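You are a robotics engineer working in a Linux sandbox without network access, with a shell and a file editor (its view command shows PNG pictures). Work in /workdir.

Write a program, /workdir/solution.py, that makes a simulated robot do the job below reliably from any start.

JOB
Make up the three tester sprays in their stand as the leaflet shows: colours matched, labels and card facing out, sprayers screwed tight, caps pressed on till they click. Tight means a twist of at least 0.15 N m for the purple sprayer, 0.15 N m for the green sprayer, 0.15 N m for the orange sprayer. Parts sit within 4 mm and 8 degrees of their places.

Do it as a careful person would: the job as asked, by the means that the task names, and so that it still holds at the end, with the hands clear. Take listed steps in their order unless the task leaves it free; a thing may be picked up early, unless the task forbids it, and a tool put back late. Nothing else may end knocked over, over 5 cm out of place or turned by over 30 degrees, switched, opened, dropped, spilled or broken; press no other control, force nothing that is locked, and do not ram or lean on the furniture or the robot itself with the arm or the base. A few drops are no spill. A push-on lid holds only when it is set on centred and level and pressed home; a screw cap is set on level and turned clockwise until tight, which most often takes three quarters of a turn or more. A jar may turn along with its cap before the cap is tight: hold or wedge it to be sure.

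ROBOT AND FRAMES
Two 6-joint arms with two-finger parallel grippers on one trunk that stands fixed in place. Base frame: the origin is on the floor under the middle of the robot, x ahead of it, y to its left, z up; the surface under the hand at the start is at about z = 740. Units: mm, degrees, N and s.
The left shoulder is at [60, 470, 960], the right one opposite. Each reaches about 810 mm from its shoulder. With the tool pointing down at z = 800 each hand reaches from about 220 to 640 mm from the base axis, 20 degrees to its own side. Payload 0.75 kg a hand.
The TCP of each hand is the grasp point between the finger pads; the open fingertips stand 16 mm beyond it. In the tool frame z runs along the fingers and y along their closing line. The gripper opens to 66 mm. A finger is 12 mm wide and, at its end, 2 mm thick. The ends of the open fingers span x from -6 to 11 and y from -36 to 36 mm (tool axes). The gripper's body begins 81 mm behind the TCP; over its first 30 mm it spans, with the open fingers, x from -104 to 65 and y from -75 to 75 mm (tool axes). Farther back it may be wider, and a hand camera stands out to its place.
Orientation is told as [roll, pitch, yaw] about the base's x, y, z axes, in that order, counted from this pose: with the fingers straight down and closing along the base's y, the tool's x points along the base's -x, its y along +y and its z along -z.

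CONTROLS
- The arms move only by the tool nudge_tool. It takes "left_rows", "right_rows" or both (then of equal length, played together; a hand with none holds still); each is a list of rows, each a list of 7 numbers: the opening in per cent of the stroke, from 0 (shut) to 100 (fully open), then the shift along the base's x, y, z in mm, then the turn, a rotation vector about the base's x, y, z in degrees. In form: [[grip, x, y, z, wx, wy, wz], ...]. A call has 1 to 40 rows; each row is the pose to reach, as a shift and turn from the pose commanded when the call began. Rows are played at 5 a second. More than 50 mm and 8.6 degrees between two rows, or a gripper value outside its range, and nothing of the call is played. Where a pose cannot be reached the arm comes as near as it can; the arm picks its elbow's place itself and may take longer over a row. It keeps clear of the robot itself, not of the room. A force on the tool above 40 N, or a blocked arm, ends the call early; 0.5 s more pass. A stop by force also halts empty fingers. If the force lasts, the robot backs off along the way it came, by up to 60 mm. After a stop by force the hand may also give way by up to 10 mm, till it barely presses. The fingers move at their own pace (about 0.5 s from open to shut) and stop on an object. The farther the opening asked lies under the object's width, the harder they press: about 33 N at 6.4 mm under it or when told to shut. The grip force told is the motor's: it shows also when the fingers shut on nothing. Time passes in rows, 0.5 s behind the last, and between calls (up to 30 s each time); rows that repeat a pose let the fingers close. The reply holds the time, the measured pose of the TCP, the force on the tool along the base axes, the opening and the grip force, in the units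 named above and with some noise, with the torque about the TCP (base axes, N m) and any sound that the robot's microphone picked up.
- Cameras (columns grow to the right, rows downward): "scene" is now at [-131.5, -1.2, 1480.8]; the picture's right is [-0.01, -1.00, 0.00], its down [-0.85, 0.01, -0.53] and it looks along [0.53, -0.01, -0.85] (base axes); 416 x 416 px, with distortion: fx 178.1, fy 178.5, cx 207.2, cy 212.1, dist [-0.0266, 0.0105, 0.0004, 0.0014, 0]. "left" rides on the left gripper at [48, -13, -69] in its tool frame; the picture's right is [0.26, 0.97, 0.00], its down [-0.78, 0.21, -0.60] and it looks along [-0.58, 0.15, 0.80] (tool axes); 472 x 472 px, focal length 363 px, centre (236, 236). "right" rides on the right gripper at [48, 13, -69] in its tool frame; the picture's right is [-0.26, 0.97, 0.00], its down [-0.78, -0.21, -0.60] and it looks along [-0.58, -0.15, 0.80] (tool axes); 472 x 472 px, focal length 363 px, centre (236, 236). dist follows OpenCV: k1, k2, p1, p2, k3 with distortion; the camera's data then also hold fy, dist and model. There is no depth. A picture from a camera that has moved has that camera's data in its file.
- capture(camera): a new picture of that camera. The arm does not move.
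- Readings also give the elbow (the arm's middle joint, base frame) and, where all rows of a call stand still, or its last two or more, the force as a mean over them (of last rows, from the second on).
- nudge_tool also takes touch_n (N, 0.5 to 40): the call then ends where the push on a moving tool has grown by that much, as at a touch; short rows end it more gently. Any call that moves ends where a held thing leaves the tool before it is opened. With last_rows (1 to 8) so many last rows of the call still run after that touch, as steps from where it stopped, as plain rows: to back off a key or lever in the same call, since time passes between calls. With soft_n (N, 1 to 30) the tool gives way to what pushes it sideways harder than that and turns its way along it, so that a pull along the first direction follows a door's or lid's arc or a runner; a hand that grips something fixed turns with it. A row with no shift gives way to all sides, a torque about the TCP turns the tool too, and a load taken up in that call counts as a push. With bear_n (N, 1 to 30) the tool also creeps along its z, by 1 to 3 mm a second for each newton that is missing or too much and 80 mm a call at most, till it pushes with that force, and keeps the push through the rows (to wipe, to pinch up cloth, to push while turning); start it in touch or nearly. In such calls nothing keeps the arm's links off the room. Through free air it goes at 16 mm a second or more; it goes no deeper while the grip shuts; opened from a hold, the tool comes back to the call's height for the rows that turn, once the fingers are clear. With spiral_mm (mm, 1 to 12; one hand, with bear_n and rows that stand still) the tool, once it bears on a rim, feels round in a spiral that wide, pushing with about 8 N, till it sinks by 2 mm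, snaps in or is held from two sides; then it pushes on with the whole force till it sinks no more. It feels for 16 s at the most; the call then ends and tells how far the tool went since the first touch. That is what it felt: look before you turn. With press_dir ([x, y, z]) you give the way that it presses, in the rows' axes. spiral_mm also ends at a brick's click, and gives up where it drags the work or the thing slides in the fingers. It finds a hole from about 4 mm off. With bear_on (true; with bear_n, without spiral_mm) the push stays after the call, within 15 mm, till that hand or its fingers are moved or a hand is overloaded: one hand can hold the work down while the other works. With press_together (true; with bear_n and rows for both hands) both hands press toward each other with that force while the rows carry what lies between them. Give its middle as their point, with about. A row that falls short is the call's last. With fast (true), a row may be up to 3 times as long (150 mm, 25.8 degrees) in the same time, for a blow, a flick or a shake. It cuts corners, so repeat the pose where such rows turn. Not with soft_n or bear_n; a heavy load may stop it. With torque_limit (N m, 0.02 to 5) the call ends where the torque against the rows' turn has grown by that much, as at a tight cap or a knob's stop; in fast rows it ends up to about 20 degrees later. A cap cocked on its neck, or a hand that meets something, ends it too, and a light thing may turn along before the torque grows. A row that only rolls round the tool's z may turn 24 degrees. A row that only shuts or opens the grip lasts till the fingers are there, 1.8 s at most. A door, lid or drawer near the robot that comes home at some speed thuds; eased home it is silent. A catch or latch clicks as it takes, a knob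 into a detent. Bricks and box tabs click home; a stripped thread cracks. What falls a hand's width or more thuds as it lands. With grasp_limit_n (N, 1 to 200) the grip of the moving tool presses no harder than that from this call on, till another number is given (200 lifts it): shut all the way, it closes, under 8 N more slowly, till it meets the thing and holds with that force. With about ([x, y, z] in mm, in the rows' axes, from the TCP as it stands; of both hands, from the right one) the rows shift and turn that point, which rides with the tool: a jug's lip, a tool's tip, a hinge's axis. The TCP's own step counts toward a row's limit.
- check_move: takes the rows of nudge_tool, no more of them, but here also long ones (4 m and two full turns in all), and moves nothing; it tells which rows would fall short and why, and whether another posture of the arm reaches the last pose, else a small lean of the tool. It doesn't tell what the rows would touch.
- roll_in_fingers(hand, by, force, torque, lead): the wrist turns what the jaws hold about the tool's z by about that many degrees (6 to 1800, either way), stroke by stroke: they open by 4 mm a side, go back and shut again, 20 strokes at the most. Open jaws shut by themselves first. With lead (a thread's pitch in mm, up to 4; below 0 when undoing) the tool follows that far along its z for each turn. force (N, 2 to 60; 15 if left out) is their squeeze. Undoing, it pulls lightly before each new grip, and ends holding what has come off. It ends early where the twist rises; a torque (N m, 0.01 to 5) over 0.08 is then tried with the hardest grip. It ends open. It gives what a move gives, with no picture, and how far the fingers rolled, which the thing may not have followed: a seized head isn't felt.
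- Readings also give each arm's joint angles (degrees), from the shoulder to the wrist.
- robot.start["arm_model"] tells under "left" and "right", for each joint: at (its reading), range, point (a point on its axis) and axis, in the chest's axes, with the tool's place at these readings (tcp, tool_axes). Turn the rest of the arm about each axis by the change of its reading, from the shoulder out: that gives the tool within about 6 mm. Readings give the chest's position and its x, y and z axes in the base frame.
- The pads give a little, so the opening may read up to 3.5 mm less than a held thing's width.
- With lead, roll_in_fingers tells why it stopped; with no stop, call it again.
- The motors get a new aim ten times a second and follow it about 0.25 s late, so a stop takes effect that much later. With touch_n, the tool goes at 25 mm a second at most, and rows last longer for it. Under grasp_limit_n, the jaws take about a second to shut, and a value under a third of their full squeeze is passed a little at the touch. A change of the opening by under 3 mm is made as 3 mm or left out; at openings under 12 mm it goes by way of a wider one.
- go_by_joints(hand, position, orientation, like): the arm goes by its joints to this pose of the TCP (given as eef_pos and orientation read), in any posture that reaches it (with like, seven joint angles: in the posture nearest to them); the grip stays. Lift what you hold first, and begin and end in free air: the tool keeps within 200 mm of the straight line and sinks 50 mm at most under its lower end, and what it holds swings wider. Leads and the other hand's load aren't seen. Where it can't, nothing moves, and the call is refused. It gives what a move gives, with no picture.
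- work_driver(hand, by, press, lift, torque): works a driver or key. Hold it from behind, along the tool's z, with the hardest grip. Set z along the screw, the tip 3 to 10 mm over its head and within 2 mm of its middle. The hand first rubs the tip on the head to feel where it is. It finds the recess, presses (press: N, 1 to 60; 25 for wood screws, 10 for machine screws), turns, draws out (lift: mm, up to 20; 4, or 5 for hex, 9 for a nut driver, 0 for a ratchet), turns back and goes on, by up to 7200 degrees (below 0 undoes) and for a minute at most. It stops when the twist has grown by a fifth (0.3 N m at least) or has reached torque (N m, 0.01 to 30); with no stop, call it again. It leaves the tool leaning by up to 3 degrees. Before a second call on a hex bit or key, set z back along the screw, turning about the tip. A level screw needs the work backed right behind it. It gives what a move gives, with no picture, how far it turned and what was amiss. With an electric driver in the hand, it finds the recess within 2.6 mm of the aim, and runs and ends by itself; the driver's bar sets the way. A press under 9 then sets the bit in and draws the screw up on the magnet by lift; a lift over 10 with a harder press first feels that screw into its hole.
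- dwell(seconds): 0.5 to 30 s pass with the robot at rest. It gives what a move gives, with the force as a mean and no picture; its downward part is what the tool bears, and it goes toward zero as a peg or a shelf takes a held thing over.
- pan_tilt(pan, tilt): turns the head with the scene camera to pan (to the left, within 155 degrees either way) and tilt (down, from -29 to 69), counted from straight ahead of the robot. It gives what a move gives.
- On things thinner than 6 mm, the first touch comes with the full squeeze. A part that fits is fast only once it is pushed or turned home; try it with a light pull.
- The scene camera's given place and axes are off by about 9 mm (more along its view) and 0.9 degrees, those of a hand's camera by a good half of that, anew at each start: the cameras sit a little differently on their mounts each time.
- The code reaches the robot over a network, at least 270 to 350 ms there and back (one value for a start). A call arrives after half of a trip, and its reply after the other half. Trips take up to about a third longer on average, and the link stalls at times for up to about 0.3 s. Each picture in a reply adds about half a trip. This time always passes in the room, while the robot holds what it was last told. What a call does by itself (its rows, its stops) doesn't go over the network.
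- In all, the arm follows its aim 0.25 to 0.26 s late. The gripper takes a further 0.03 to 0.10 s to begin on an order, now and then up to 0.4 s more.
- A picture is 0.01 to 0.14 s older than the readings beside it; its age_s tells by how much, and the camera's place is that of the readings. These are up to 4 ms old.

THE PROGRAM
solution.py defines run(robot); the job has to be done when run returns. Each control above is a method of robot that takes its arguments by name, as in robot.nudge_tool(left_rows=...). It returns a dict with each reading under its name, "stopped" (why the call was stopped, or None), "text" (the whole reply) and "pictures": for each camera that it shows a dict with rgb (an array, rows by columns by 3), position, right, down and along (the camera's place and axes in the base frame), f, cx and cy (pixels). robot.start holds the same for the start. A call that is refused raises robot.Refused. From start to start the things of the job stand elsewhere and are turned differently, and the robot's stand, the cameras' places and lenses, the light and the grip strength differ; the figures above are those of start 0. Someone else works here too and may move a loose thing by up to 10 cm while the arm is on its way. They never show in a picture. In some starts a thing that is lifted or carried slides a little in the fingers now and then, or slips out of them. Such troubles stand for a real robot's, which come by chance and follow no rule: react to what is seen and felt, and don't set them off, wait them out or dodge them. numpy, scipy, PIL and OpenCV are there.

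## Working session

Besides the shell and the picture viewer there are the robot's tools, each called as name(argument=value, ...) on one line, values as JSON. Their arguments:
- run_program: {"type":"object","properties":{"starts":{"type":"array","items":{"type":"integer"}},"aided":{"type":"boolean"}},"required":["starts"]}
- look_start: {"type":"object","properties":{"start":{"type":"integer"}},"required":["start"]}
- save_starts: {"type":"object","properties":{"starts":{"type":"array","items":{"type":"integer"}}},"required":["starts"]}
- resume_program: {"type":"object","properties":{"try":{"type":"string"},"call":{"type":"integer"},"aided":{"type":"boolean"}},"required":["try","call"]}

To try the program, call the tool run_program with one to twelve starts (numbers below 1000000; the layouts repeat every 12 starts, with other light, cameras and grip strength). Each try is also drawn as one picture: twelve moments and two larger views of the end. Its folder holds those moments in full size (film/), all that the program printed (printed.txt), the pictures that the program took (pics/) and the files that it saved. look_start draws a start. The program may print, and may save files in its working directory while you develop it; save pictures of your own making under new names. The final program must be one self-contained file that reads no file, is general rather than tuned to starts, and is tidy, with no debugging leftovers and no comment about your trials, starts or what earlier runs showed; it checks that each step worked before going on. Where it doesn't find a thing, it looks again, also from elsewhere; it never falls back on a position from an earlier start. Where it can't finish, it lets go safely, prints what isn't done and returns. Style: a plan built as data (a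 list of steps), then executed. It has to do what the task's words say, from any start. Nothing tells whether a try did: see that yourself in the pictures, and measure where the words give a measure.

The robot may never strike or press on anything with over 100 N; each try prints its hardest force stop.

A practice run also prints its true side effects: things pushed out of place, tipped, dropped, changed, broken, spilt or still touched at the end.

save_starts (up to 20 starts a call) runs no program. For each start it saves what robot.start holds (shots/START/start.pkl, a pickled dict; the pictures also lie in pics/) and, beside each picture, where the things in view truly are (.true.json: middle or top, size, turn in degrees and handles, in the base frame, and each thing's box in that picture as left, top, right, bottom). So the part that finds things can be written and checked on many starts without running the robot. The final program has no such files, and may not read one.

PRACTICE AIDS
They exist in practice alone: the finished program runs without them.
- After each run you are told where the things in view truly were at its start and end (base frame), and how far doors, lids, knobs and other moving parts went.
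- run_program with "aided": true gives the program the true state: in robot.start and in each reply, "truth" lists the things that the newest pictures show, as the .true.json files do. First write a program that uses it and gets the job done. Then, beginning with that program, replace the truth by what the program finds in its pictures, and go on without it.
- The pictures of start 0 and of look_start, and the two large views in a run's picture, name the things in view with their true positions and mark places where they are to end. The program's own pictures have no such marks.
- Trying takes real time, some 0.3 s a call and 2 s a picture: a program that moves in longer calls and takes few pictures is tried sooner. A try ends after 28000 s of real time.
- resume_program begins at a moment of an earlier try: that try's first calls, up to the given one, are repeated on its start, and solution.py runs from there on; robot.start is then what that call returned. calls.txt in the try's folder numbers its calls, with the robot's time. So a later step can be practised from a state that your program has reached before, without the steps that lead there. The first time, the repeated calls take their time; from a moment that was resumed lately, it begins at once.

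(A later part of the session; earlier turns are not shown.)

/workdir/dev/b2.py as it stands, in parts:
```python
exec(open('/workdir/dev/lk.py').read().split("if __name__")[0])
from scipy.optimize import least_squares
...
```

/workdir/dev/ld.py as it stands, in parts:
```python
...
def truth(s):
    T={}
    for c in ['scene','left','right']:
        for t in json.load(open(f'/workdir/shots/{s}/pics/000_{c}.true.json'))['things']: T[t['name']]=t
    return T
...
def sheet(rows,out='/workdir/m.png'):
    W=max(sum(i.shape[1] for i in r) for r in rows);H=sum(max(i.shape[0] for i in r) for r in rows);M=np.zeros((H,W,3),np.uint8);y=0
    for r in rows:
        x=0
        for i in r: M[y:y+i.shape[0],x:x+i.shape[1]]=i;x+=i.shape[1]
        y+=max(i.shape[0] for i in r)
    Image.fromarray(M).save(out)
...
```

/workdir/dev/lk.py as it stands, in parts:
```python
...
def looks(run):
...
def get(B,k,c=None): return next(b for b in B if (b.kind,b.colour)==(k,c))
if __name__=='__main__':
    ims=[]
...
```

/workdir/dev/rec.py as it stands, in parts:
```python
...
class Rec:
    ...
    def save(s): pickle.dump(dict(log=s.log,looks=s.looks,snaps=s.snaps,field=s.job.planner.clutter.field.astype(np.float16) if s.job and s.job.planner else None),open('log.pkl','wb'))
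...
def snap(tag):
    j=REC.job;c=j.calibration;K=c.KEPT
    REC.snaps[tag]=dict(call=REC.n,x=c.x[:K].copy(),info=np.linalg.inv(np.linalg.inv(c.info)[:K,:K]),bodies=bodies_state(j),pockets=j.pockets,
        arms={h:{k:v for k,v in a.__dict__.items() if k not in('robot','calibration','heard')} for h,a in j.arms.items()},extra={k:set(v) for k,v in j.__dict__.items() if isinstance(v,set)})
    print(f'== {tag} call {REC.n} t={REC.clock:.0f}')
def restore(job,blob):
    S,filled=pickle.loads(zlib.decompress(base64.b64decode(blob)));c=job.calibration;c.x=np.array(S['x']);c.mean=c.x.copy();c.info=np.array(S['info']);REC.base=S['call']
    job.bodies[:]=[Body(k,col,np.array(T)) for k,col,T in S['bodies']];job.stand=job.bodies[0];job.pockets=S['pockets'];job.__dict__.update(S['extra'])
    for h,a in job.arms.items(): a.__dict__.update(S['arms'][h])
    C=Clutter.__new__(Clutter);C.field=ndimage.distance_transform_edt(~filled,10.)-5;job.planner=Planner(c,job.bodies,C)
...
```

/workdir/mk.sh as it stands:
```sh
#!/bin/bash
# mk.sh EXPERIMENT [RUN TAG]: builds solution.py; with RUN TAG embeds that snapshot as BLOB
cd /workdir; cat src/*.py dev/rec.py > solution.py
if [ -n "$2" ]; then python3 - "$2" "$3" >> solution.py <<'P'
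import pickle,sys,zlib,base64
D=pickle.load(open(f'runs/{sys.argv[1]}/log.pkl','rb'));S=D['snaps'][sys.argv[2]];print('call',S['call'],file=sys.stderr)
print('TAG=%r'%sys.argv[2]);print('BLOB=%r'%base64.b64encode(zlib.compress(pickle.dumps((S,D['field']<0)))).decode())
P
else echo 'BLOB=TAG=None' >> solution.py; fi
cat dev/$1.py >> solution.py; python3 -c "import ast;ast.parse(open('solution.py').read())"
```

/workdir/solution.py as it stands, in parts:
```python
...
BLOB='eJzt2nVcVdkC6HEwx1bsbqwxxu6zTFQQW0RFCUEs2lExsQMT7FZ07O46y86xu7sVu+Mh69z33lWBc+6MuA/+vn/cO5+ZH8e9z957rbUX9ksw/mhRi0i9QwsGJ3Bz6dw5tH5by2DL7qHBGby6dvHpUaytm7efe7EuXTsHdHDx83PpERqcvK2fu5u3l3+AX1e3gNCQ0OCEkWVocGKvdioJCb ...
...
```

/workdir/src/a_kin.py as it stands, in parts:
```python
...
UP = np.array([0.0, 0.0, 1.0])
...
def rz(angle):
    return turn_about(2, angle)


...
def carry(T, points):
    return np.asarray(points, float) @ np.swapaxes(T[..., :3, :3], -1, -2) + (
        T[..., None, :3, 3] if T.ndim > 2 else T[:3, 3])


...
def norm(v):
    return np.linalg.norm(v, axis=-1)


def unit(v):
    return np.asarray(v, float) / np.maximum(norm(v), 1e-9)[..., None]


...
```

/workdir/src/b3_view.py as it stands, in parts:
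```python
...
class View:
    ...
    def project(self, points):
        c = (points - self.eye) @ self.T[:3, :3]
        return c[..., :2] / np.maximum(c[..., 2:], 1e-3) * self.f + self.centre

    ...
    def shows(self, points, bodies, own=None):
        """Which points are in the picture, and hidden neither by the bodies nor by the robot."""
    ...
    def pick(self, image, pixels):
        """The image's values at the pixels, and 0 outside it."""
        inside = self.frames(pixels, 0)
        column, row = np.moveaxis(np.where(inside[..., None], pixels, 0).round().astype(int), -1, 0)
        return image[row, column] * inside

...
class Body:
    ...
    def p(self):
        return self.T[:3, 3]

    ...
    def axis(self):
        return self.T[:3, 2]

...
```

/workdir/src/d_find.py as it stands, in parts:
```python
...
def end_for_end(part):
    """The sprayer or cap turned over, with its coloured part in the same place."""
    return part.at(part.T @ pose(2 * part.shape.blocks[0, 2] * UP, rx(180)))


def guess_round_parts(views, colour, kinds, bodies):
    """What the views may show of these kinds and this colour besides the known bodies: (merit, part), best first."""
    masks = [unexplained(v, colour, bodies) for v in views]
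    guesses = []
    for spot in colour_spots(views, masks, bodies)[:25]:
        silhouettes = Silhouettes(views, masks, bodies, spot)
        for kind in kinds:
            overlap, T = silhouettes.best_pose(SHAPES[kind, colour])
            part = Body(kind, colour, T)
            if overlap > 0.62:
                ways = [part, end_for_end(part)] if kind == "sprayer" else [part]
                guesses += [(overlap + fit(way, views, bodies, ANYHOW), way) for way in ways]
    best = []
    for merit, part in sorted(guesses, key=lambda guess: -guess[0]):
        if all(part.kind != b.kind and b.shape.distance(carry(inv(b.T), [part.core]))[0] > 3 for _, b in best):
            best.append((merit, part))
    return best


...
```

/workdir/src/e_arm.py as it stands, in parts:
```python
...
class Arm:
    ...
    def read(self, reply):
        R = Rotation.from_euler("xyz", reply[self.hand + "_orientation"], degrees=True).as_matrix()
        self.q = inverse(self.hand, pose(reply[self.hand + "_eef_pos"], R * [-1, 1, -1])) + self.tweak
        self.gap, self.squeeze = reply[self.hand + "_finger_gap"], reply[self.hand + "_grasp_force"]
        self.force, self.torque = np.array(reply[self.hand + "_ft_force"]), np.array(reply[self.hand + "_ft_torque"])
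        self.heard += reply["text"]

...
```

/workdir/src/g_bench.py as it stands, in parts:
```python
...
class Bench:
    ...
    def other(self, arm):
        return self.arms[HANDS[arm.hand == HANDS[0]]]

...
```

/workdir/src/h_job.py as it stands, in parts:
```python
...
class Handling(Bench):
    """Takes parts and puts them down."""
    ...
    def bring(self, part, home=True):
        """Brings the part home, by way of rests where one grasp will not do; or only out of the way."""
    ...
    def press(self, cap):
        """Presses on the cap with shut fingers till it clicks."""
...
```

View /workdir/start0/pics/000_scene.png

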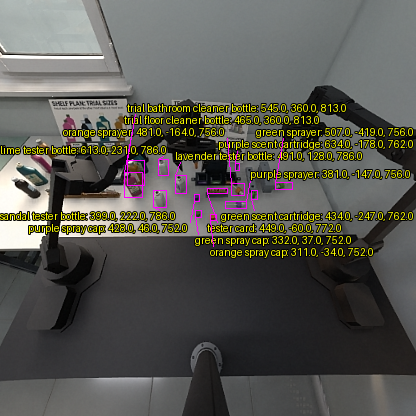

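```bash
cd /workdir && python3 - <<'P'
exec(open('dev/lk.py').read().split("if __name__")[0])
L=looks('013_start24');print([c for c in L.calls if c>548])
ims=[]
for c in [554,556,565,568,574,581,583,591,596,597,602,603]:
    if c not in L.calls: continue
    v=L[c];cap=get(v.bodies,'cap',0);t=v.truth.get(('cap',0));p=v.project(np.array(t['centre'] if t else cap.middle))
    x,y=np.clip(p.astype(int),70,401);im=cv2.resize((255*np.clip(v.rgb/190.,0,1)**.7).astype(np.uint8)[y-70:y+70,x-70:x+70][::-1,::-1],(280,280),interpolation=cv2.INTER_CUBIC);cv2.putText(im,str(c),(5,20),0,.6,(255,255,0),2);ims.append(im)
sheet([ims[i:i+4] for i in range(0,len(ims),4)])
P
```

```text
[554, 556, 565, 568, 574, 578, 581, 583, 591, 596, 597, 602, 603, 611, 612, 617, 618, 626, 627, 632, 633, 641, 642, 647, 648, 656, 657, 662, 663, 671, 672, 677, 678, 684, 685, 689, 690, 698, 699]
```

View /workdir/m.png

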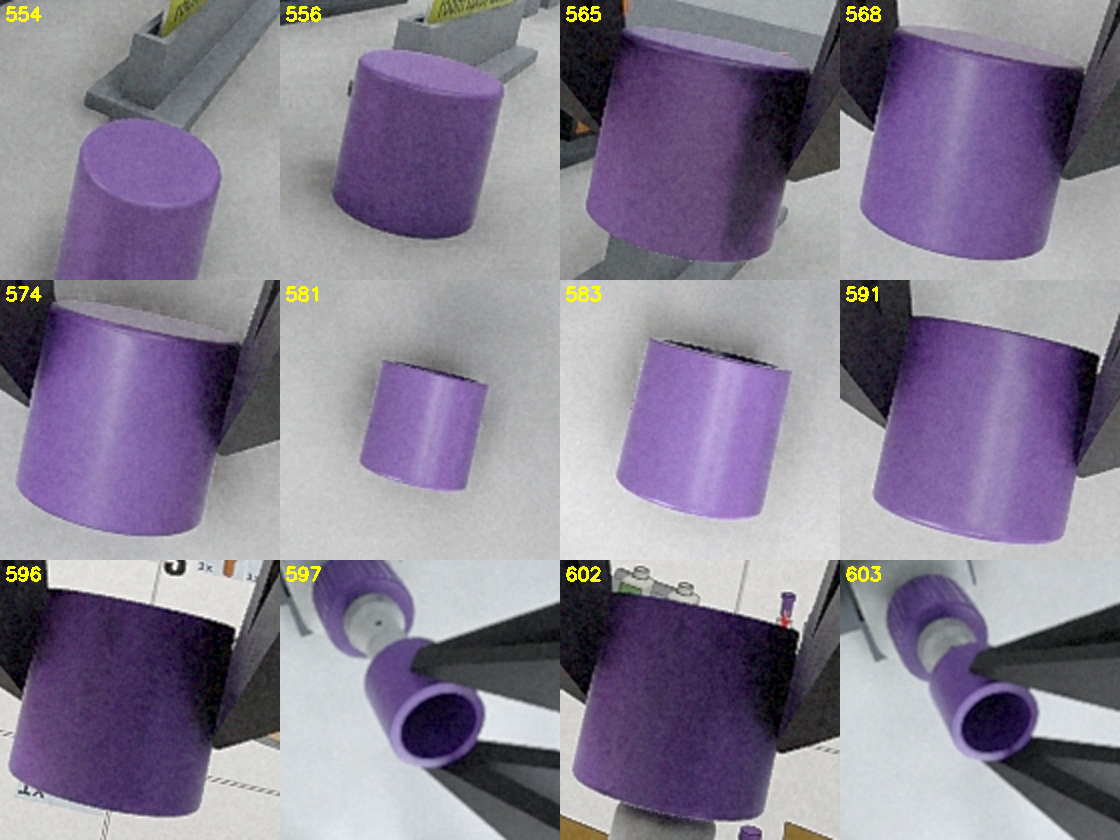

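```bash
cd /workdir && head -3 runs/013_start24/calls.txt | cut -c1-200; wc -l runs/013_start24/calls.txt; grep -n -E "^ *(19[7-9]|20[0-3]|549|55[0-4])\b" runs/013_start24/calls.txt | cut -c1-160; ls runs/013_start24
python3 - <<'P'
import re
s=open('src/d_find.py').read()
s=s.replace('''def guess_round_parts(''','''def looks_reversed(views, cap, bodies):
    """Whether the views show the cap's dark hollow at the end that is taken for its top, or none at the other."""
    votes, around = 0.0, rz(np.arange(0, 360, 20.0))[..., 0]
    for view, (height, side) in itertools.product(views, ((0, -1), (25, 1))):
        inner, rim = (carry(cap.T, around * radius + height * UP) for radius in (5, 11.5))
        facing = side * unit(view.eye - inner.mean(0)) @ cap.axis
        if facing > 0.2 and view.shows(inner, [b for b in bodies if b is not cap]).all():
            light = view.rgb.sum(2)
            dimmed = 1 - np.median(view.pick(light, view.project(inner))) / (1 + np.percentile(view.pick(light, view.project(rim)), 70))
            votes += side * facing * np.clip(dimmed - 0.27, -0.2, 0.2) / norm(view.eye - cap.p)
    return votes > 0 if votes else cap.axis[2] < -0.5


def guess_round_parts(''')
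s=s.replace('''            best.append((merit, part))''','''            best.append((merit, end_for_end(part) if part.kind == "cap" and looks_reversed(views, part, bodies) else part))''')
open('src/d_find.py','w').write(s)
P
cat dev/tsurvey.py
```

```text
1 2.2 s go_by_joints
2 3.8 s go_by_joints
3 9.6 s nudge_tool
699 runs/013_start24/calls.txt
197:197 367.6 s nudge_tool
198:198 368.9 s nudge_tool
199:199 370.1 s nudge_tool
200:200 371.4 s nudge_tool
201:201 371.7 s capture
202:202 373.3 s nudge_tool
203:203 374.7 s nudge_tool
549:549 1055.6 s nudge_tool
550:550 1057.2 s nudge_tool
551:551 1063.8 s nudge_tool
552:552 1070.2 s nudge_tool
553:553 1072.3 s nudge_tool
554:554 1072.6 s capture
calls.txt
film
film.png
log.pkl
pics
printed.txt
solution.py
exec(open('/workdir/dev/ld.py').read())
def note(*a,**k): print(a[0],k)
class Fake:
    start={h+k:v for h in HANDS for k,v in(('_orientation',[0,0,0]),('_eef_pos',[300,0,1000]),('_finger_gap',66),('_grasp_force',0),('_ft_force',[0,0,0]),('_ft_torque',[0,0,0]))};start['text']=''
Arm.reset=lambda s:None
def hmap(j):
    im=cv2.applyColorMap(((j.planner.clutter.field<0).sum(2)*8).clip(0,255).astype(np.uint8),cv2.COLORMAP_JET)[...,::-1];im=cv2.resize(im,None,fx=4,fy=4,interpolation=0).copy()
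    for b in j.bodies: cv2.circle(im,(int((b.core[1]+765)*.4),int((b.core[0]-95)*.4)),4,(255,255,255),-1)
    return im[::-1,::-1]
ims=[]
for run in sys.argv[1:]:
    V=loadviews('runs/'+run)[:18 if run<'008' else 25];j=Handling(Fake);j.tour=lambda:V;t=time.time();j.survey();print(run,'%.0fs'%(time.time()-t),[str(b) for b in j.bodies[5:]]);ims.append(hmap(j))
    for a in j.arms.values(): a.q=PARKED
    t=time.time();b=j.bodies[-1];h,q=j.planner.viewpoint(b,carry(b.T,b.shape.edges[::4,:3]),j.arms,[]);print(h,q,time.time()-t);t=time.time();print(np.array(j.planner.way(h,PARKED,q,hand_balls(66))),time.time()-t)
sheet([ims[i:i+3] for i in range(0,len(ims),3)])
```

```bash
cd /workdir && cat > dev/e7.py <<'P'
def run(robot):
  r=Rec(robot)
  try:
    j=r.job=Handling(r);restore(j,BLOB)
    for c in range(3):
        cap=j.get('cap',c)
        if cap.axis[2]<0: cap.T=end_for_end(cap).T
    for c in range(3):
        cap=j.get('cap',c);j.bring(cap);snap(f'cap{c}');j.press(cap)
    snap('caps');j.bring(j.get('card'));snap('card')
  except Exception: traceback.print_exc(file=__import__('sys').stdout)
  finally: r.save()
P
./mk.sh e7 013_start24 tight
```

```text
call 550
```

resume_program(try="013_start24", call=550, aided=true)

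```text
start 24: the program ran to its end; ended at 1275 s after 123 calls; force stops 0; side effects: none; picture: runs/014_start24/film.png
truly, at the start (base frame, mm): lavender tester bottle middle [491.0, 128.0, 786.0], turned -134.0 degrees; lime tester bottle middle [613.0, 231.0, 786.0], turned 11.0 degrees; green scent cartridge middle [434.0, -247.0, 762.0], turned 145.0 degrees; sandal tester bottle middle [399.0, 222.0, 786.0], turned 84.0 degrees; orange scent cartridge middle [649.0, 50.0, 762.0], turned -148.0 degrees; tester card middle [449.0, -60.0, 772.0], turned -90.0 degrees; purple sprayer middle [381.0, -147.0, 756.0], turned -90.0 degrees; purple spray cap middle [428.0, 46.0, 752.0], turned -85.0 degrees; green sprayer middle [507.0, -419.0, 756.0], turned 109.0 degrees; green spray cap middle [332.0, 37.0, 752.0], turned 60.0 degrees; orange sprayer middle [481.0, -164.0, 756.0], turned -145.0 degrees; orange spray cap middle [311.0, -34.0, 752.0], turned -178.0 degrees; trial floor cleaner bottle middle [465.0, 360.0, 813.0], turned -55.0 degrees; trial bathroom cleaner bottle middle [545.0, 360.0, 813.0], turned 80.0 degrees
truly, at the end (base frame, mm): lavender tester bottle middle [550.0, 16.0, 792.0], turned -89.0 degrees; lime tester bottle middle [549.0, -60.0, 792.0], turned -90.0 degrees; sandal tester bottle middle [551.0, -136.0, 792.0], turned -90.0 degrees; tester card middle [449.0, -60.0, 772.0], turned -90.0 degrees; purple sprayer middle [550.0, 16.0, 819.0], turned 1.0 degrees; purple spray cap middle [550.0, 16.0, 863.0], turned -49.0 degrees; green sprayer middle [549.0, -60.0, 819.0], turned -13.0 degrees; green spray cap middle [549.0, -60.0, 863.0], turned 48.0 degrees; orange sprayer middle [551.0, -136.0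, 819.0], turned 15.0 degrees; orange spray cap middle [311.0, -34.0, 752.0], turned -178.0 degrees; trial floor cleaner bottle middle [465.0, 360.0, 813.0], turned -55.0 degrees; trial toilet cleaner price card middle [452.0, 492.0, 770.0], turned -90.0 degrees; trial floor cleaner price card middle [452.0, 584.0, 770.0], turned -90.0 degrees; trial bathroom cleaner bottle middle [545.0, 360.0, 813.0], turned 80.0 degrees; tester leaflet middle [807.0, -26.0, 873.0], turned -97.0 degrees; trial bathroom cleaner price card middle [452.0, 676.0, 770.0], turned -90.0 degrees
.2]
[641] down  height=5.25 off=[-0.2 -0.6 -0.4] force=[ 0.1 -0.4  2.5]
[642] down  height=0.50 off=[0.5 0.5 1.6] force=[ 1.2 -0.2  2.6]
[644] measure green cap k=0 score=0.57 both=[0.56, 0.66] moved=[ 1.   0.2 -0.9  0.1  0.9 -0.1] shift=[-2.  -0.4  1.9] gap=25.50 TRUE mine-[-1.5 -0.   0.3] tilt 2/0.8 yaw 47
[644] seated green cap miss=[0.2 0.2 0.4] TRUE mine-[-1.5 -0.   0.3] tilt 2/0.8 yaw 47
[649] put green cap score=0.56 off=[-1.7 -0.6  3.2] lean=0.30 TRUE mine-[-1.6 -0.6  1.2] tilt 0/0.3 yaw 48
== cap1 call 649 t=1229
[655] approach green cap score=0.62 moved=[-1.3 -0.6  1.1 -0.1 -0.1  0. ] TRUE mine-[-2.9 -1.2  2.3] tilt 0/0.1 yaw 48
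[658] press green cap force=0 off=[-0.8  1.1 -1.6  0.1  0.2 -0. ] felt=[0.3 0.6 1.1] true=[549.0, -58.0, 864.0] y48 t0
[659] press green cap force=4 off=[-0.8  0.5 -2.  -0.   0.   0.1] felt=[3.2 3.3 4.1] true=[549.0, -59.0, 864.0] y48 t1
[660] press green cap force=8 off=[-0.5  0.1 -3.5  0.   0.2 -0.4] felt=[-3.  -0.9  8.7] true=[549.0, -59.0, 862.0] y48 t0
[661] press green cap force=12 off=[-2.  -0.4 -3.2 -0.3  0.6  0.1] felt=[-0.6  0.3  7.8] true=[548.0, -60.0, 863.0] y48 t1
[662] press green cap force=16 off=[-2.9 -0.9 -3.2 -0.2  0.6  0. ] felt=[ 3.3  2.7 14.9] true=[547.0, -60.0, 863.0] y48 t1
[663] press green cap force=20 off=[-1.1  0.1 -3.8 -0.1  0.6 -0.3] felt=[-0.9 -0.5 23.5] true=[549.0, -60.0, 862.0] y48 t0
[664] press green cap force=24 off=[-3.3 -2.6 -3.3 -0.3  0.6  0. ] felt=[ 6.   5.7 25.6] true=[547.0, -62.0, 863.0] y48 t2
[665] press green cap force=28 off=[-3.5 -0.9 -3.4 -0.2  0.4 -0.2] felt=[-0.4 -0.5 31.3] true=[546.0, -60.0, 863.0] y48 t2
[666] press green cap force=32 off=[-1.6 -1.  -3.8 -0.2  0.4  0.1] felt=[ 5.2  3.5 38.9] true=[548.0, -60.0, 862.0] y48 t1
[668] route orange cap cost=6.68 hand=right lean=10.00 to=[ 549.  -134.7  849.5]
[673] approach orange cap score=0.00 moved=[0. 0. 0. 0. 0. 0.] TRUE mine-[-0.9  1.6  1.6] tilt 0/1.6 yaw -178
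Traceback (most recent call last):
  File "solution.py", line 1943, in run
    cap=j.get('cap',c);j.bring(cap);snap(f'cap{c}');j.press(cap)
                       ~~~~~~~^^^^^
  File "solution.py", line 1837, in bring
    self.take(part, leg)
    ~~~~~~~~~^^^^^^^^^^^
  File "solution.py", line 1738, in take
    self.approach(part, arm, leg.first, leg.width)
    ~~~~~~~~~~~~~^^^^^^^^^^^^^^^^^^^^^^^^^^^^^^^^^
  File "solution.py", line 1715, in approach
    raise Trouble(f"the {part} is not where it was")
<run_path>.Trouble: the orange cap is not where it was
```

```bash
cd /workdir; cut -c1-230 runs/014_start24/printed.txt | head -52; python3 dev/lk.py 4 014_start24:670o,673o 2>&1 | tail -1; python3 - <<'P'
exec(open('dev/lk.py').read().split("if __name__")[0])
L=looks('014_start24');print(L.calls)
P
```

```text
[550] route purple cap cost=7.80 hand=left lean=30.00 to=[550.1  17.9 849.5]
[555] approach purple cap score=0.74 moved=[ 0.1  0.8  0.3 -0.4 -0.1  0.1] TRUE mine-[-1.1  2.2  1. ] tilt 0/0.4 yaw -85
[563] measure purple cap k=0 score=0.69 both=0 moved=[-0.1 -0.   0.9  0.5  0.  -0.3] shift=[0. 0. 0.] gap=25.50 TRUE mine-[-0.8  2.4  0.3] tilt 0/1.1 yaw -84
[568] measure purple cap k=0 score=0.75 both=[0.68, 0.68] moved=[ 2.9 -0.2  2.4  0.7  2.  -0.4] shift=[-1.3  0.   0.1] gap=25.50 TRUE mine-[-1.1  3.  -0.1] tilt 1/2.3 yaw -49
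[574] measure purple cap k=0 score=0.73 both=[0.67, 0.66] moved=[ 0.2 -0.1 -0.4  0.5  1.8 -0.3] shift=[-1.6 -0.   0.3] gap=25.50 TRUE mine-[-1.2  2.7  0.8] tilt 2/2.3 yaw -49
[579] down  height=16.00 off=[-0.1 -0.2  0.5] force=[0.5 0.1 1.2]
[580] down  height=10.00 off=[0.4 0.6 0.3] force=[ 0.6 -0.8  1.3]
[581] down  height=5.25 off=[-1.8  0.4 -3.2] force=[-2.8  2.6  0.1]
[582] down  height=0.50 off=[-0.2  0.1  1.7] force=[-2.1  0.8  3.2]
[584] measure purple cap k=0 score=0.57 both=[0.55, 0.7] moved=[ 0.1  0.   0.2 -1.  -2.5  0.5] shift=[-1.8  0.2  1.5] gap=25.50 TRUE mine-[-2.   3.1  0.3] tilt 3/2.7 yaw -49
[584] seated purple cap miss=[ 0.2 -0.1  0.8] TRUE mine-[-2.   3.1  0.3] tilt 3/2.7 yaw -49
[589] put purple cap score=0.59 off=[-2.8  0.7  3.2] lean=0.30 TRUE mine-[-2.8  2.5  1.2] tilt 0/0.3 yaw -49
== cap0 call 589 t=1122
[595] approach purple cap score=0.63 moved=[-0.5  0.5  1.1 -0.1 -0.3  0. ] TRUE mine-[-3.3  3.1  2.3] tilt 0/0.3 yaw -49
[601] press purple cap force=0 off=[ 0.6  0.6 -2.1 -0.  -0.2  0.1] felt=[ 1.2 -0.5  2.5] true=[550.0, 15.0, 864.0] y-49 t0
[602] press purple cap force=4 off=[ 0.7  0.4 -2.5  0.2  0.1  0.1] felt=[-1.8  2.2  6.1] true=[550.0, 15.0, 863.0] y-49 t0
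[603] press purple cap force=8 off=[-1.9  2.  -3.3  0.5  0.4 -0.1] felt=[ 3.7 -3.2  7.7] true=[549.0, 16.0, 863.0] y-49 t7
[604] press purple cap force=12 off=[ 0.6  0.2 -4.3  0.2 -0.3 -0.1] felt=[ 0.1  0.6 17.3] true=[550.0, 15.0, 862.0] y-49 t0
[605] press purple cap force=16 off=[-0.5  1.1 -3.7  0.5  0.6  0.3] felt=[-0.4  0.3 12.5] true=[549.0, 16.0, 863.0] y-49 t1
[606] press purple cap force=20 off=[-2.4  1.6 -4.   0.5  0.5 -0.1] felt=[ 4.3 -4.4 20.7] true=[548.0, 17.0, 863.0] y-49 t2
[607] press purple cap force=24 off=[ 0.2  0.9 -4.5  0.5  0.5 -0. ] felt=[-3.   1.5 29. ] true=[550.0, 16.0, 862.0] y-49 t0
[608] press purple cap force=28 off=[-0.7  1.3 -4.6  0.3  0.5  0.2] felt=[ 8.7 -6.9 31.5] true=[549.0, 16.0, 862.0] y-49 t1
[609] press purple cap force=32 off=[-3.7  2.  -4.2  1.3  0.4 -0.2] felt=[ 5.1 -4.7 33.5] true=[546.0, 17.0, 863.0] y-49 t2
[611] route green cap cost=7.13 hand=right lean=20.00 to=[549.2 -58.  849.5]
[616] approach green cap score=0.57 moved=[-0.4 -0.8  0.1 -0.2 -0.7 -1. ] TRUE mine-[-1.5  0.6  1.5] tilt 0/1.5 yaw 60
[623] measure green cap k=0 score=0.59 both=0 moved=[ 0.2 -0.3  0.4  0.1  1.3 -0. ] shift=[0. 0. 0.] gap=25.50 TRUE mine-[-1.4  0.8  0.9] tilt 0/1.2 yaw 60
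[628] measure green cap k=0 score=0.70 both=[0.62, 0.67] moved=[ 1.2  0.4 -1.2 -0.4  3.5  0.1] shift=[-1.4 -0.4  0.7] gap=25.50 TRUE mine-[-1.3  0.6  0.9] tilt 1/3.1 yaw 47
[634] measure green cap k=0 score=0.70 both=[0.62, 0.66] moved=[-0.5 -0.6  0.7  1.5 -0.3 -0.7] shift=[-1.2 -0.3 -0.2] gap=25.50 TRUE mine-[-0.9  0.1 -0.2] tilt 4/1.3 yaw 47
[639] down  height=16.00 off=[-0.7 -1.   1.3] force=[ 0.8 -0.3  1. ]
[640] down  height=10.00 off=[-0.4 -0.4  0.2] force=[ 1.   0.5 -0.2]
[641] down  height=5.25 off=[-0.2 -0.6 -0.4] force=[ 0.1 -0.4  2.5]
[642] down  height=0.50 off=[0.5 0.5 1.6] force=[ 1.2 -0.2  2.6]
[644] measure green cap k=0 score=0.57 both=[0.56, 0.66] moved=[ 1.   0.2 -0.9  0.1  0.9 -0.1] shift=[-2.  -0.4  1.9] gap=25.50 TRUE mine-[-1.5 -0.   0.3] tilt 2/0.8 yaw 47
[644] seated green cap miss=[0.2 0.2 0.4] TRUE mine-[-1.5 -0.   0.3] tilt 2/0.8 yaw 47
[649] put green cap score=0.56 off=[-1.7 -0.6  3.2] lean=0.30 TRUE mine-[-1.6 -0.6  1.2] tilt 0/0.3 yaw 48
== cap1 call 649 t=1229
[655] approach green cap score=0.62 moved=[-1.3 -0.6  1.1 -0.1 -0.1  0. ] TRUE mine-[-2.9 -1.2  2.3] tilt 0/0.1 yaw 48
[658] press green cap force=0 off=[-0.8  1.1 -1.6  0.1  0.2 -0. ] felt=[0.3 0.6 1.1] true=[549.0, -58.0, 864.0] y48 t0
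[659] press green cap force=4 off=[-0.8  0.5 -2.  -0.   0.   0.1] felt=[3.2 3.3 4.1] true=[549.0, -59.0, 864.0] y48 t1
[660] press green cap force=8 off=[-0.5  0.1 -3.5  0.   0.2 -0.4] felt=[-3.  -0.9  8.7] true=[549.0, -59.0, 862.0] y48 t0
[661] press green cap force=12 off=[-2.  -0.4 -3.2 -0.3  0.6  0.1] felt=[-0.6  0.3  7.8] true=[548.0, -60.0, 863.0] y48 t1
[662] press green cap force=16 off=[-2.9 -0.9 -3.2 -0.2  0.6  0. ] felt=[ 3.3  2.7 14.9] true=[547.0, -60.0, 863.0] y48 t1
[663] press green cap force=20 off=[-1.1  0.1 -3.8 -0.1  0.6 -0.3] felt=[-0.9 -0.5 23.5] true=[549.0, -60.0, 862.0] y48 t0
[664] press green cap force=24 off=[-3.3 -2.6 -3.3 -0.3  0.6  0. ] felt=[ 6.   5.7 25.6] true=[547.0, -62.0, 863.0] y48 t2
[665] press green cap force=28 off=[-3.5 -0.9 -3.4 -0.2  0.4 -0.2] felt=[-0.4 -0.5 31.3] true=[546.0, -60.0, 863.0] y48 t2
[666] press green cap force=32 off=[-1.6 -1.  -3.8 -0.2  0.4  0.1] felt=[ 5.2  3.5 38.9] true=[548.0, -60.0, 862.0] y48 t1
[668] route orange cap cost=6.68 hand=right lean=10.00 to=[ 549.  -134.7  849.5]
[673] approach orange cap score=0.00 moved=[0. 0. 0. 0. 0. 0.] TRUE mine-[-0.9  1.6  1.6] tilt 0/1.6 yaw -178
Traceback (most recent call last):
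  File "solution.py", line 1943, in run
    cap=j.get('cap',c);j.bring(cap);snap(f'cap{c}');j.press(cap)
                       ~~~~~~~^^^^^
[553, 555, 563, 567, 568, 573, 574, 583, 584, 588, 589, 593, 595, 614, 616, 623, 627, 628, 633, 634, 643, 644, 648, 649, 653, 655, 670, 673]
```

View /workdir/runs/014_start24/film.png

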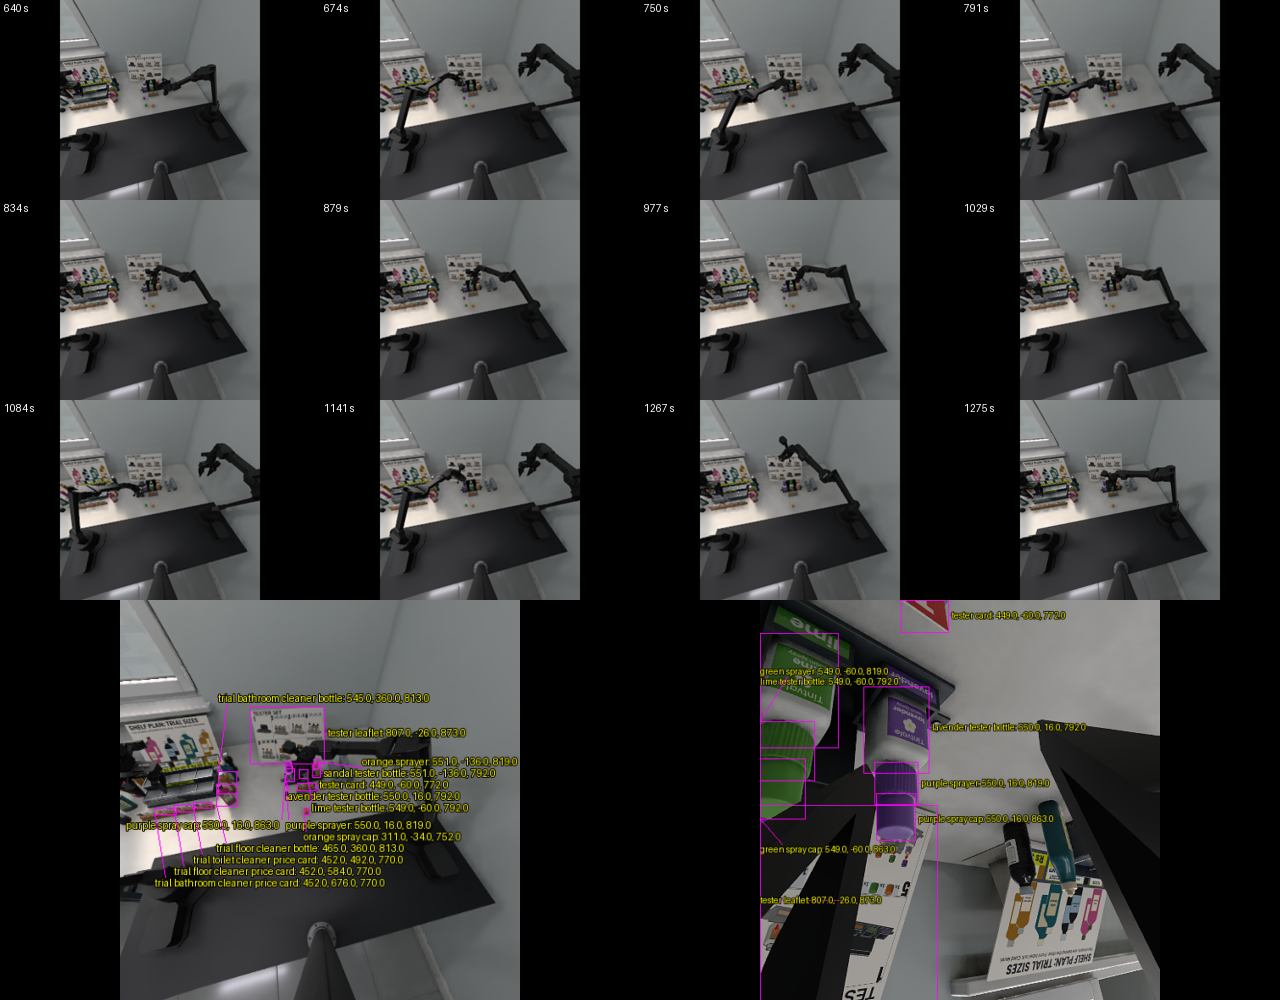

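```bash
cd /workdir && python3 - <<'P'
import pickle
D=pickle.load(open('runs/014_start24/log.pkl','rb'));L=D['log']
base=set(L[2][2])
print(base)
for i,(n,k,o,t) in enumerate(L):
    ex={a:o[a] for a in o if a not in base and a!='truth'}
    if ex or o.get('text'): print(i+550,n,ex,o.get('text'))
for i in list(range(32,41))+list(range(50,64)):
    o=L[i][2]
    print(i+550,L[i][0],[(t['centre'],t['tilt']) for t in o.get('truth',[]) if t['name'] in('purple spray cap','purple sprayer','lavender tester bottle')])
print([t for t in L[60][2]['truth'] if 'purple' in t['name']])
P
tail -5 runs/014_start24/calls.txt
```

```text
{'right_finger_gap', "left joints allow a turn about the tool's z of", 'right_ft_torque', 'head pan, tilt', 'chest position', 'left_grasp_force', 'left_joint angles', 'left_eef_pos', 'left_finger_gap', 'right_joint angles', 'left_ft_force', 'left_ft_torque', 'right_elbow', 'chest axes', 'clock', 'right_eef_pos', 'right_grasp_force', 'right_orientation', 'left_orientation', 'text', 'left_elbow', 'truth', 'right_ft_force', 'stopped'}
550 start {"right joints allow a turn about the tool's z of": [170.0, -180.0]} 
551 nudge_tool {"right joints allow a turn about the tool's z of": [170.0, -170.0]} 
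553 capture {'taken': ''} 
555 capture {'taken': ''} 
560 nudge_tool {'left_mean force': [1.3, -1.11, -0.42], 'right_mean force': [0.89, -0.14, 0.04]} 
561 nudge_tool {'left_mean force': [0.22, -0.3, -0.04], 'right_mean force': [0.65, -0.2, 0.21]} 
563 capture {'taken': ''} 
565 nudge_tool {"right joints allow a turn about the tool's z of": [70.0, -270.0]} 
566 nudge_tool {"right joints allow a turn about the tool's z of": [60.0, -280.0]} 
567 capture {'taken': ''} 
568 capture {'taken': ''} 
573 capture {'taken': ''} 
574 capture {'taken': ''} 
583 capture {'taken': ''} 
584 capture {'taken': ''} 
585 nudge_tool {'left_mean force': [-0.93, 0.93, -0.21], 'right_mean force': [-1.57, -0.66, 0.24]} 
588 capture {'taken': ''} 
589 capture {'taken': ''} 
590 nudge_tool {"right joints allow a turn about the tool's z of": [150.0, -190.0]} 
591 nudge_tool {"right joints allow a turn about the tool's z of": [170.0, -170.0]} 
593 capture {'taken': ''} 
595 capture {'taken': ''} 
596 nudge_tool {'left_mean force': [-0.39, -0.1, -0.3], 'right_mean force': [1.26, 0.35, 0.31]} 
604 nudge_tool {'heard': 'snap'} 
611 nudge_tool {'left_mean force': [0.28, -0.61, -0.41], 'right_mean force': [0.26, 0.4, -0.15]} 
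613 nudge_tool {"right joints allow a turn about the tool's z of": [170.0, -170.0]} 
614 capture {'taken': ''} 
615 nudge_tool {"right joints allow a turn about the tool's z of": [170.0, -170.0]} 
616 capture {'taken': ''} 
617 nudge_tool {"right joints allow a turn about the tool's z of": [170.0, -180.0]} 
618 nudge_tool {"right joints allow a turn about the tool's z of": [170.0, -180.0]} 
619 nudge_tool {"right joints allow a turn about the tool's z of": [170.0, -180.0]} 
620 nudge_tool {'left_mean force': [1.17, 0.32, 0.36], 'right_mean force': [0.15, 0.01, -0.26], "right joints allow a turn about the tool's z of": [170.0, -180.0]} 
621 nudge_tool {'left_mean force': [1.02, 0.1, 0.52], 'right_mean force': [-0.05, -0.09, -0.14], "right joints allow a turn about the tool's z of": [170.0, -180.0]} 
622 nudge_tool {"right joints allow a turn about the tool's z of": [170.0, -180.0]} 
623 capture {'taken': ''} 
624 nudge_tool {"right joints allow a turn about the tool's z of": [180.0, -170.0]} 
627 capture {'taken': ''} 
628 capture {'taken': ''} 
629 nudge_tool {"right joints allow a turn about the tool's z of": [180.0, -160.0]} 
630 nudge_tool {"right joints allow a turn about the tool's z of": [180.0, -170.0]} 
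631 nudge_tool {"right joints allow a turn about the tool's z of": [180.0, -160.0]} 
632 nudge_tool {"right joints allow a turn about the tool's z of": [180.0, -170.0]} 
633 capture {'taken': ''} 
634 capture {'taken': ''} 
635 nudge_tool {"right joints allow a turn about the tool's z of": [180.0, -160.0]} 
636 nudge_tool {"right joints allow a turn about the tool's z of": [180.0, -160.0]} 
637 nudge_tool {"right joints allow a turn about the tool's z of": [180.0, -160.0]} 
638 nudge_tool {"right joints allow a turn about the tool's z of": [180.0, -160.0]} 
639 nudge_tool {"right joints allow a turn about the tool's z of": [180.0, -160.0]} 
640 nudge_tool {"right joints allow a turn about the tool's z of": [180.0, -160.0]} 
641 nudge_tool {"right joints allow a turn about the tool's z of": [180.0, -160.0]} 
642 nudge_tool {"right joints allow a turn about the tool's z of": [180.0, -160.0]} 
643 capture {'taken': ''} 
644 capture {'taken': ''} 
645 nudge_tool {'left_mean force': [-0.86, 0.78, 0.48], 'right_mean force': [2.72, 1.63, -0.15], "right joints allow a turn about the tool's z of": [180.0, -160.0]} 
646 nudge_tool {"right joints allow a turn about the tool's z of": [180.0, -160.0]} 
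647 nudge_tool {"right joints allow a turn about the tool's z of": [180.0, -160.0]} 
648 capture {'taken': ''} 
649 capture {'taken': ''} 
652 nudge_tool {"right joints allow a turn about the tool's z of": [180.0, -160.0]} 
653 capture {'taken': ''} 
654 nudge_tool {"right joints allow a turn about the tool's z of": [180.0, -160.0]} 
655 capture {'taken': ''} 
656 nudge_tool {'left_mean force': [1.16, -0.07, 0.48], 'right_mean force': [0.32, 0.23, -0.43], "right joints allow a turn about the tool's z of": [180.0, -160.0]} 
657 nudge_tool {"right joints allow a turn about the tool's z of": [180.0, -160.0]} 
658 nudge_tool {"right joints allow a turn about the tool's z of": [180.0, -160.0]} 
659 nudge_tool {"right joints allow a turn about the tool's z of": [180.0, -160.0]} 
660 nudge_tool {"right joints allow a turn about the tool's z of": [180.0, -160.0], 'heard': 'snap'} 
661 nudge_tool {"right joints allow a turn about the tool's z of": [180.0, -160.0]} 
662 nudge_tool {"right joints allow a turn about the tool's z of": [180.0, -160.0]} 
663 nudge_tool {"right joints allow a turn about the tool's z of": [180.0, -160.0]} 
664 nudge_tool {"right joints allow a turn about the tool's z of": [180.0, -160.0]} 
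665 nudge_tool {"right joints allow a turn about the tool's z of": [180.0, -160.0]} 
666 nudge_tool {"right joints allow a turn about the tool's z of": [180.0, -160.0]} 
667 nudge_tool {"right joints allow a turn about the tool's z of": [180.0, -160.0]} 
668 nudge_tool {'right hand out of reach, approached as far as the arm can': 'row 2 (row 2: the arm is stretched; short by 15.0 mm and 2.0 degrees)', "right joints allow a turn about the tool's z of": [180.0, -170.0]} 
669 nudge_tool {'right hand out of reach, approached as far as the arm can': 'row 1 (row 1: the arm is stretched; short by 31.0 mm and 3.0 degrees)', "right joints allow a turn about the tool's z of": [180.0, -170.0]} 
670 capture {'taken': ''} 
671 nudge_tool {'right hand out of reach, approached as far as the arm can': 'row 1 (row 1: the arm is stretched; short by 44.0 mm and 5.0 degrees)', "right joints allow a turn about the tool's z of": [180.0, -170.0]} 
672 nudge_tool {"right joints allow a turn about the tool's z of": [180.0, -170.0]} 
673 capture {'taken': ''} 
582 nudge_tool [([550.0, 16.0, 792.0], 0), ([550.0, 16.0, 819.0], 0), ([550.0, 15.0, 864.0], 3)]
583 capture [([550.0, 16.0, 792.0], 0), ([550.0, 16.0, 819.0], 0), ([550.0, 15.0, 864.0], 3)]
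584 capture [([550.0, 16.0, 792.0], 0), ([550.0, 16.0, 819.0], 0), ([550.0, 15.0, 864.0], 3)]
585 nudge_tool [([550.0, 16.0, 792.0], 0), ([550.0, 16.0, 819.0], 0), ([550.0, 16.0, 864.0], 0)]
586 nudge_tool [([550.0, 16.0, 792.0], 0), ([550.0, 16.0, 819.0], 0), ([550.0, 16.0, 864.0], 0)]
587 nudge_tool [([550.0, 16.0, 792.0], 0), ([550.0, 16.0, 819.0], 0), ([550.0, 16.0, 864.0], 0)]
588 capture [([550.0, 16.0, 792.0], 0), ([550.0, 16.0, 819.0], 0), ([550.0, 16.0, 864.0], 0)]
589 capture [([550.0, 16.0, 792.0], 0), ([550.0, 16.0, 819.0], 0), ([550.0, 16.0, 864.0], 0)]
590 nudge_tool [([550.0, 16.0, 792.0], 0), ([550.0, 16.0, 819.0], 0), ([550.0, 16.0, 864.0], 0)]
600 nudge_tool [([550.0, 16.0, 792.0], 0), ([550.0, 16.0, 819.0], 0), ([550.0, 16.0, 864.0], 0)]
601 nudge_tool [([550.0, 15.0, 792.0], 0), ([550.0, 15.0, 819.0], 0), ([550.0, 15.0, 864.0], 0)]
602 nudge_tool [([550.0, 15.0, 792.0], 0), ([550.0, 15.0, 819.0], 0), ([550.0, 15.0, 863.0], 0)]
603 nudge_tool [([550.0, 15.0, 792.0], 0), ([550.0, 15.0, 819.0], 0), ([549.0, 16.0, 863.0], 7)]
604 nudge_tool [([550.0, 15.0, 792.0], 0), ([550.0, 15.0, 819.0], 0), ([550.0, 15.0, 862.0], 0)]
605 nudge_tool [([550.0, 16.0, 792.0], 1), ([549.0, 16.0, 819.0], 1), ([549.0, 16.0, 863.0], 1)]
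606 nudge_tool [([549.0, 16.0, 792.0], 1), ([548.0, 16.0, 820.0], 1), ([548.0, 17.0, 863.0], 2)]
607 nudge_tool [([550.0, 16.0, 792.0], 0), ([550.0, 16.0, 819.0], 0), ([550.0, 16.0, 862.0], 0)]
608 nudge_tool [([549.0, 16.0, 792.0], 0), ([549.0, 16.0, 819.0], 0), ([549.0, 16.0, 862.0], 1)]
609 nudge_tool [([548.0, 17.0, 792.0], 1), ([547.0, 17.0, 820.0], 1), ([546.0, 17.0, 863.0], 2)]
610 nudge_tool [([550.0, 16.0, 792.0], 0), ([550.0, 16.0, 819.0], 0), ([550.0, 16.0, 863.0], 0)]
611 nudge_tool [([550.0, 16.0, 792.0], 0), ([550.0, 16.0, 819.0], 0), ([550.0, 16.0, 863.0], 0)]
612 nudge_tool [([550.0, 16.0, 792.0], 0), ([550.0, 16.0, 819.0], 0), ([550.0, 16.0, 863.0], 0)]
613 nudge_tool [([550.0, 16.0, 792.0], 0), ([550.0, 16.0, 819.0], 0), ([550.0, 16.0, 863.0], 0)]
[{'name': 'purple sprayer', 'centre': [550.0, 16.0, 819.0], 'size': [31.0, 31.0, 101.0], 'yaw': 1.0, 'tilt': 0, 'foot_top_z': [769.0, 870.0]}, {'name': 'purple spray cap', 'centre': [550.0, 16.0, 863.0], 'size': [26.0, 26.0, 25.0], 'yaw': -49.0, 'tilt': 0, 'foot_top_z': [850.0, 875.0]}]
669 1267.2 s nudge_tool
670 1267.6 s capture
671 1269.4 s nudge_tool
672 1274.4 s nudge_tool
673 1274.7 s capture
```

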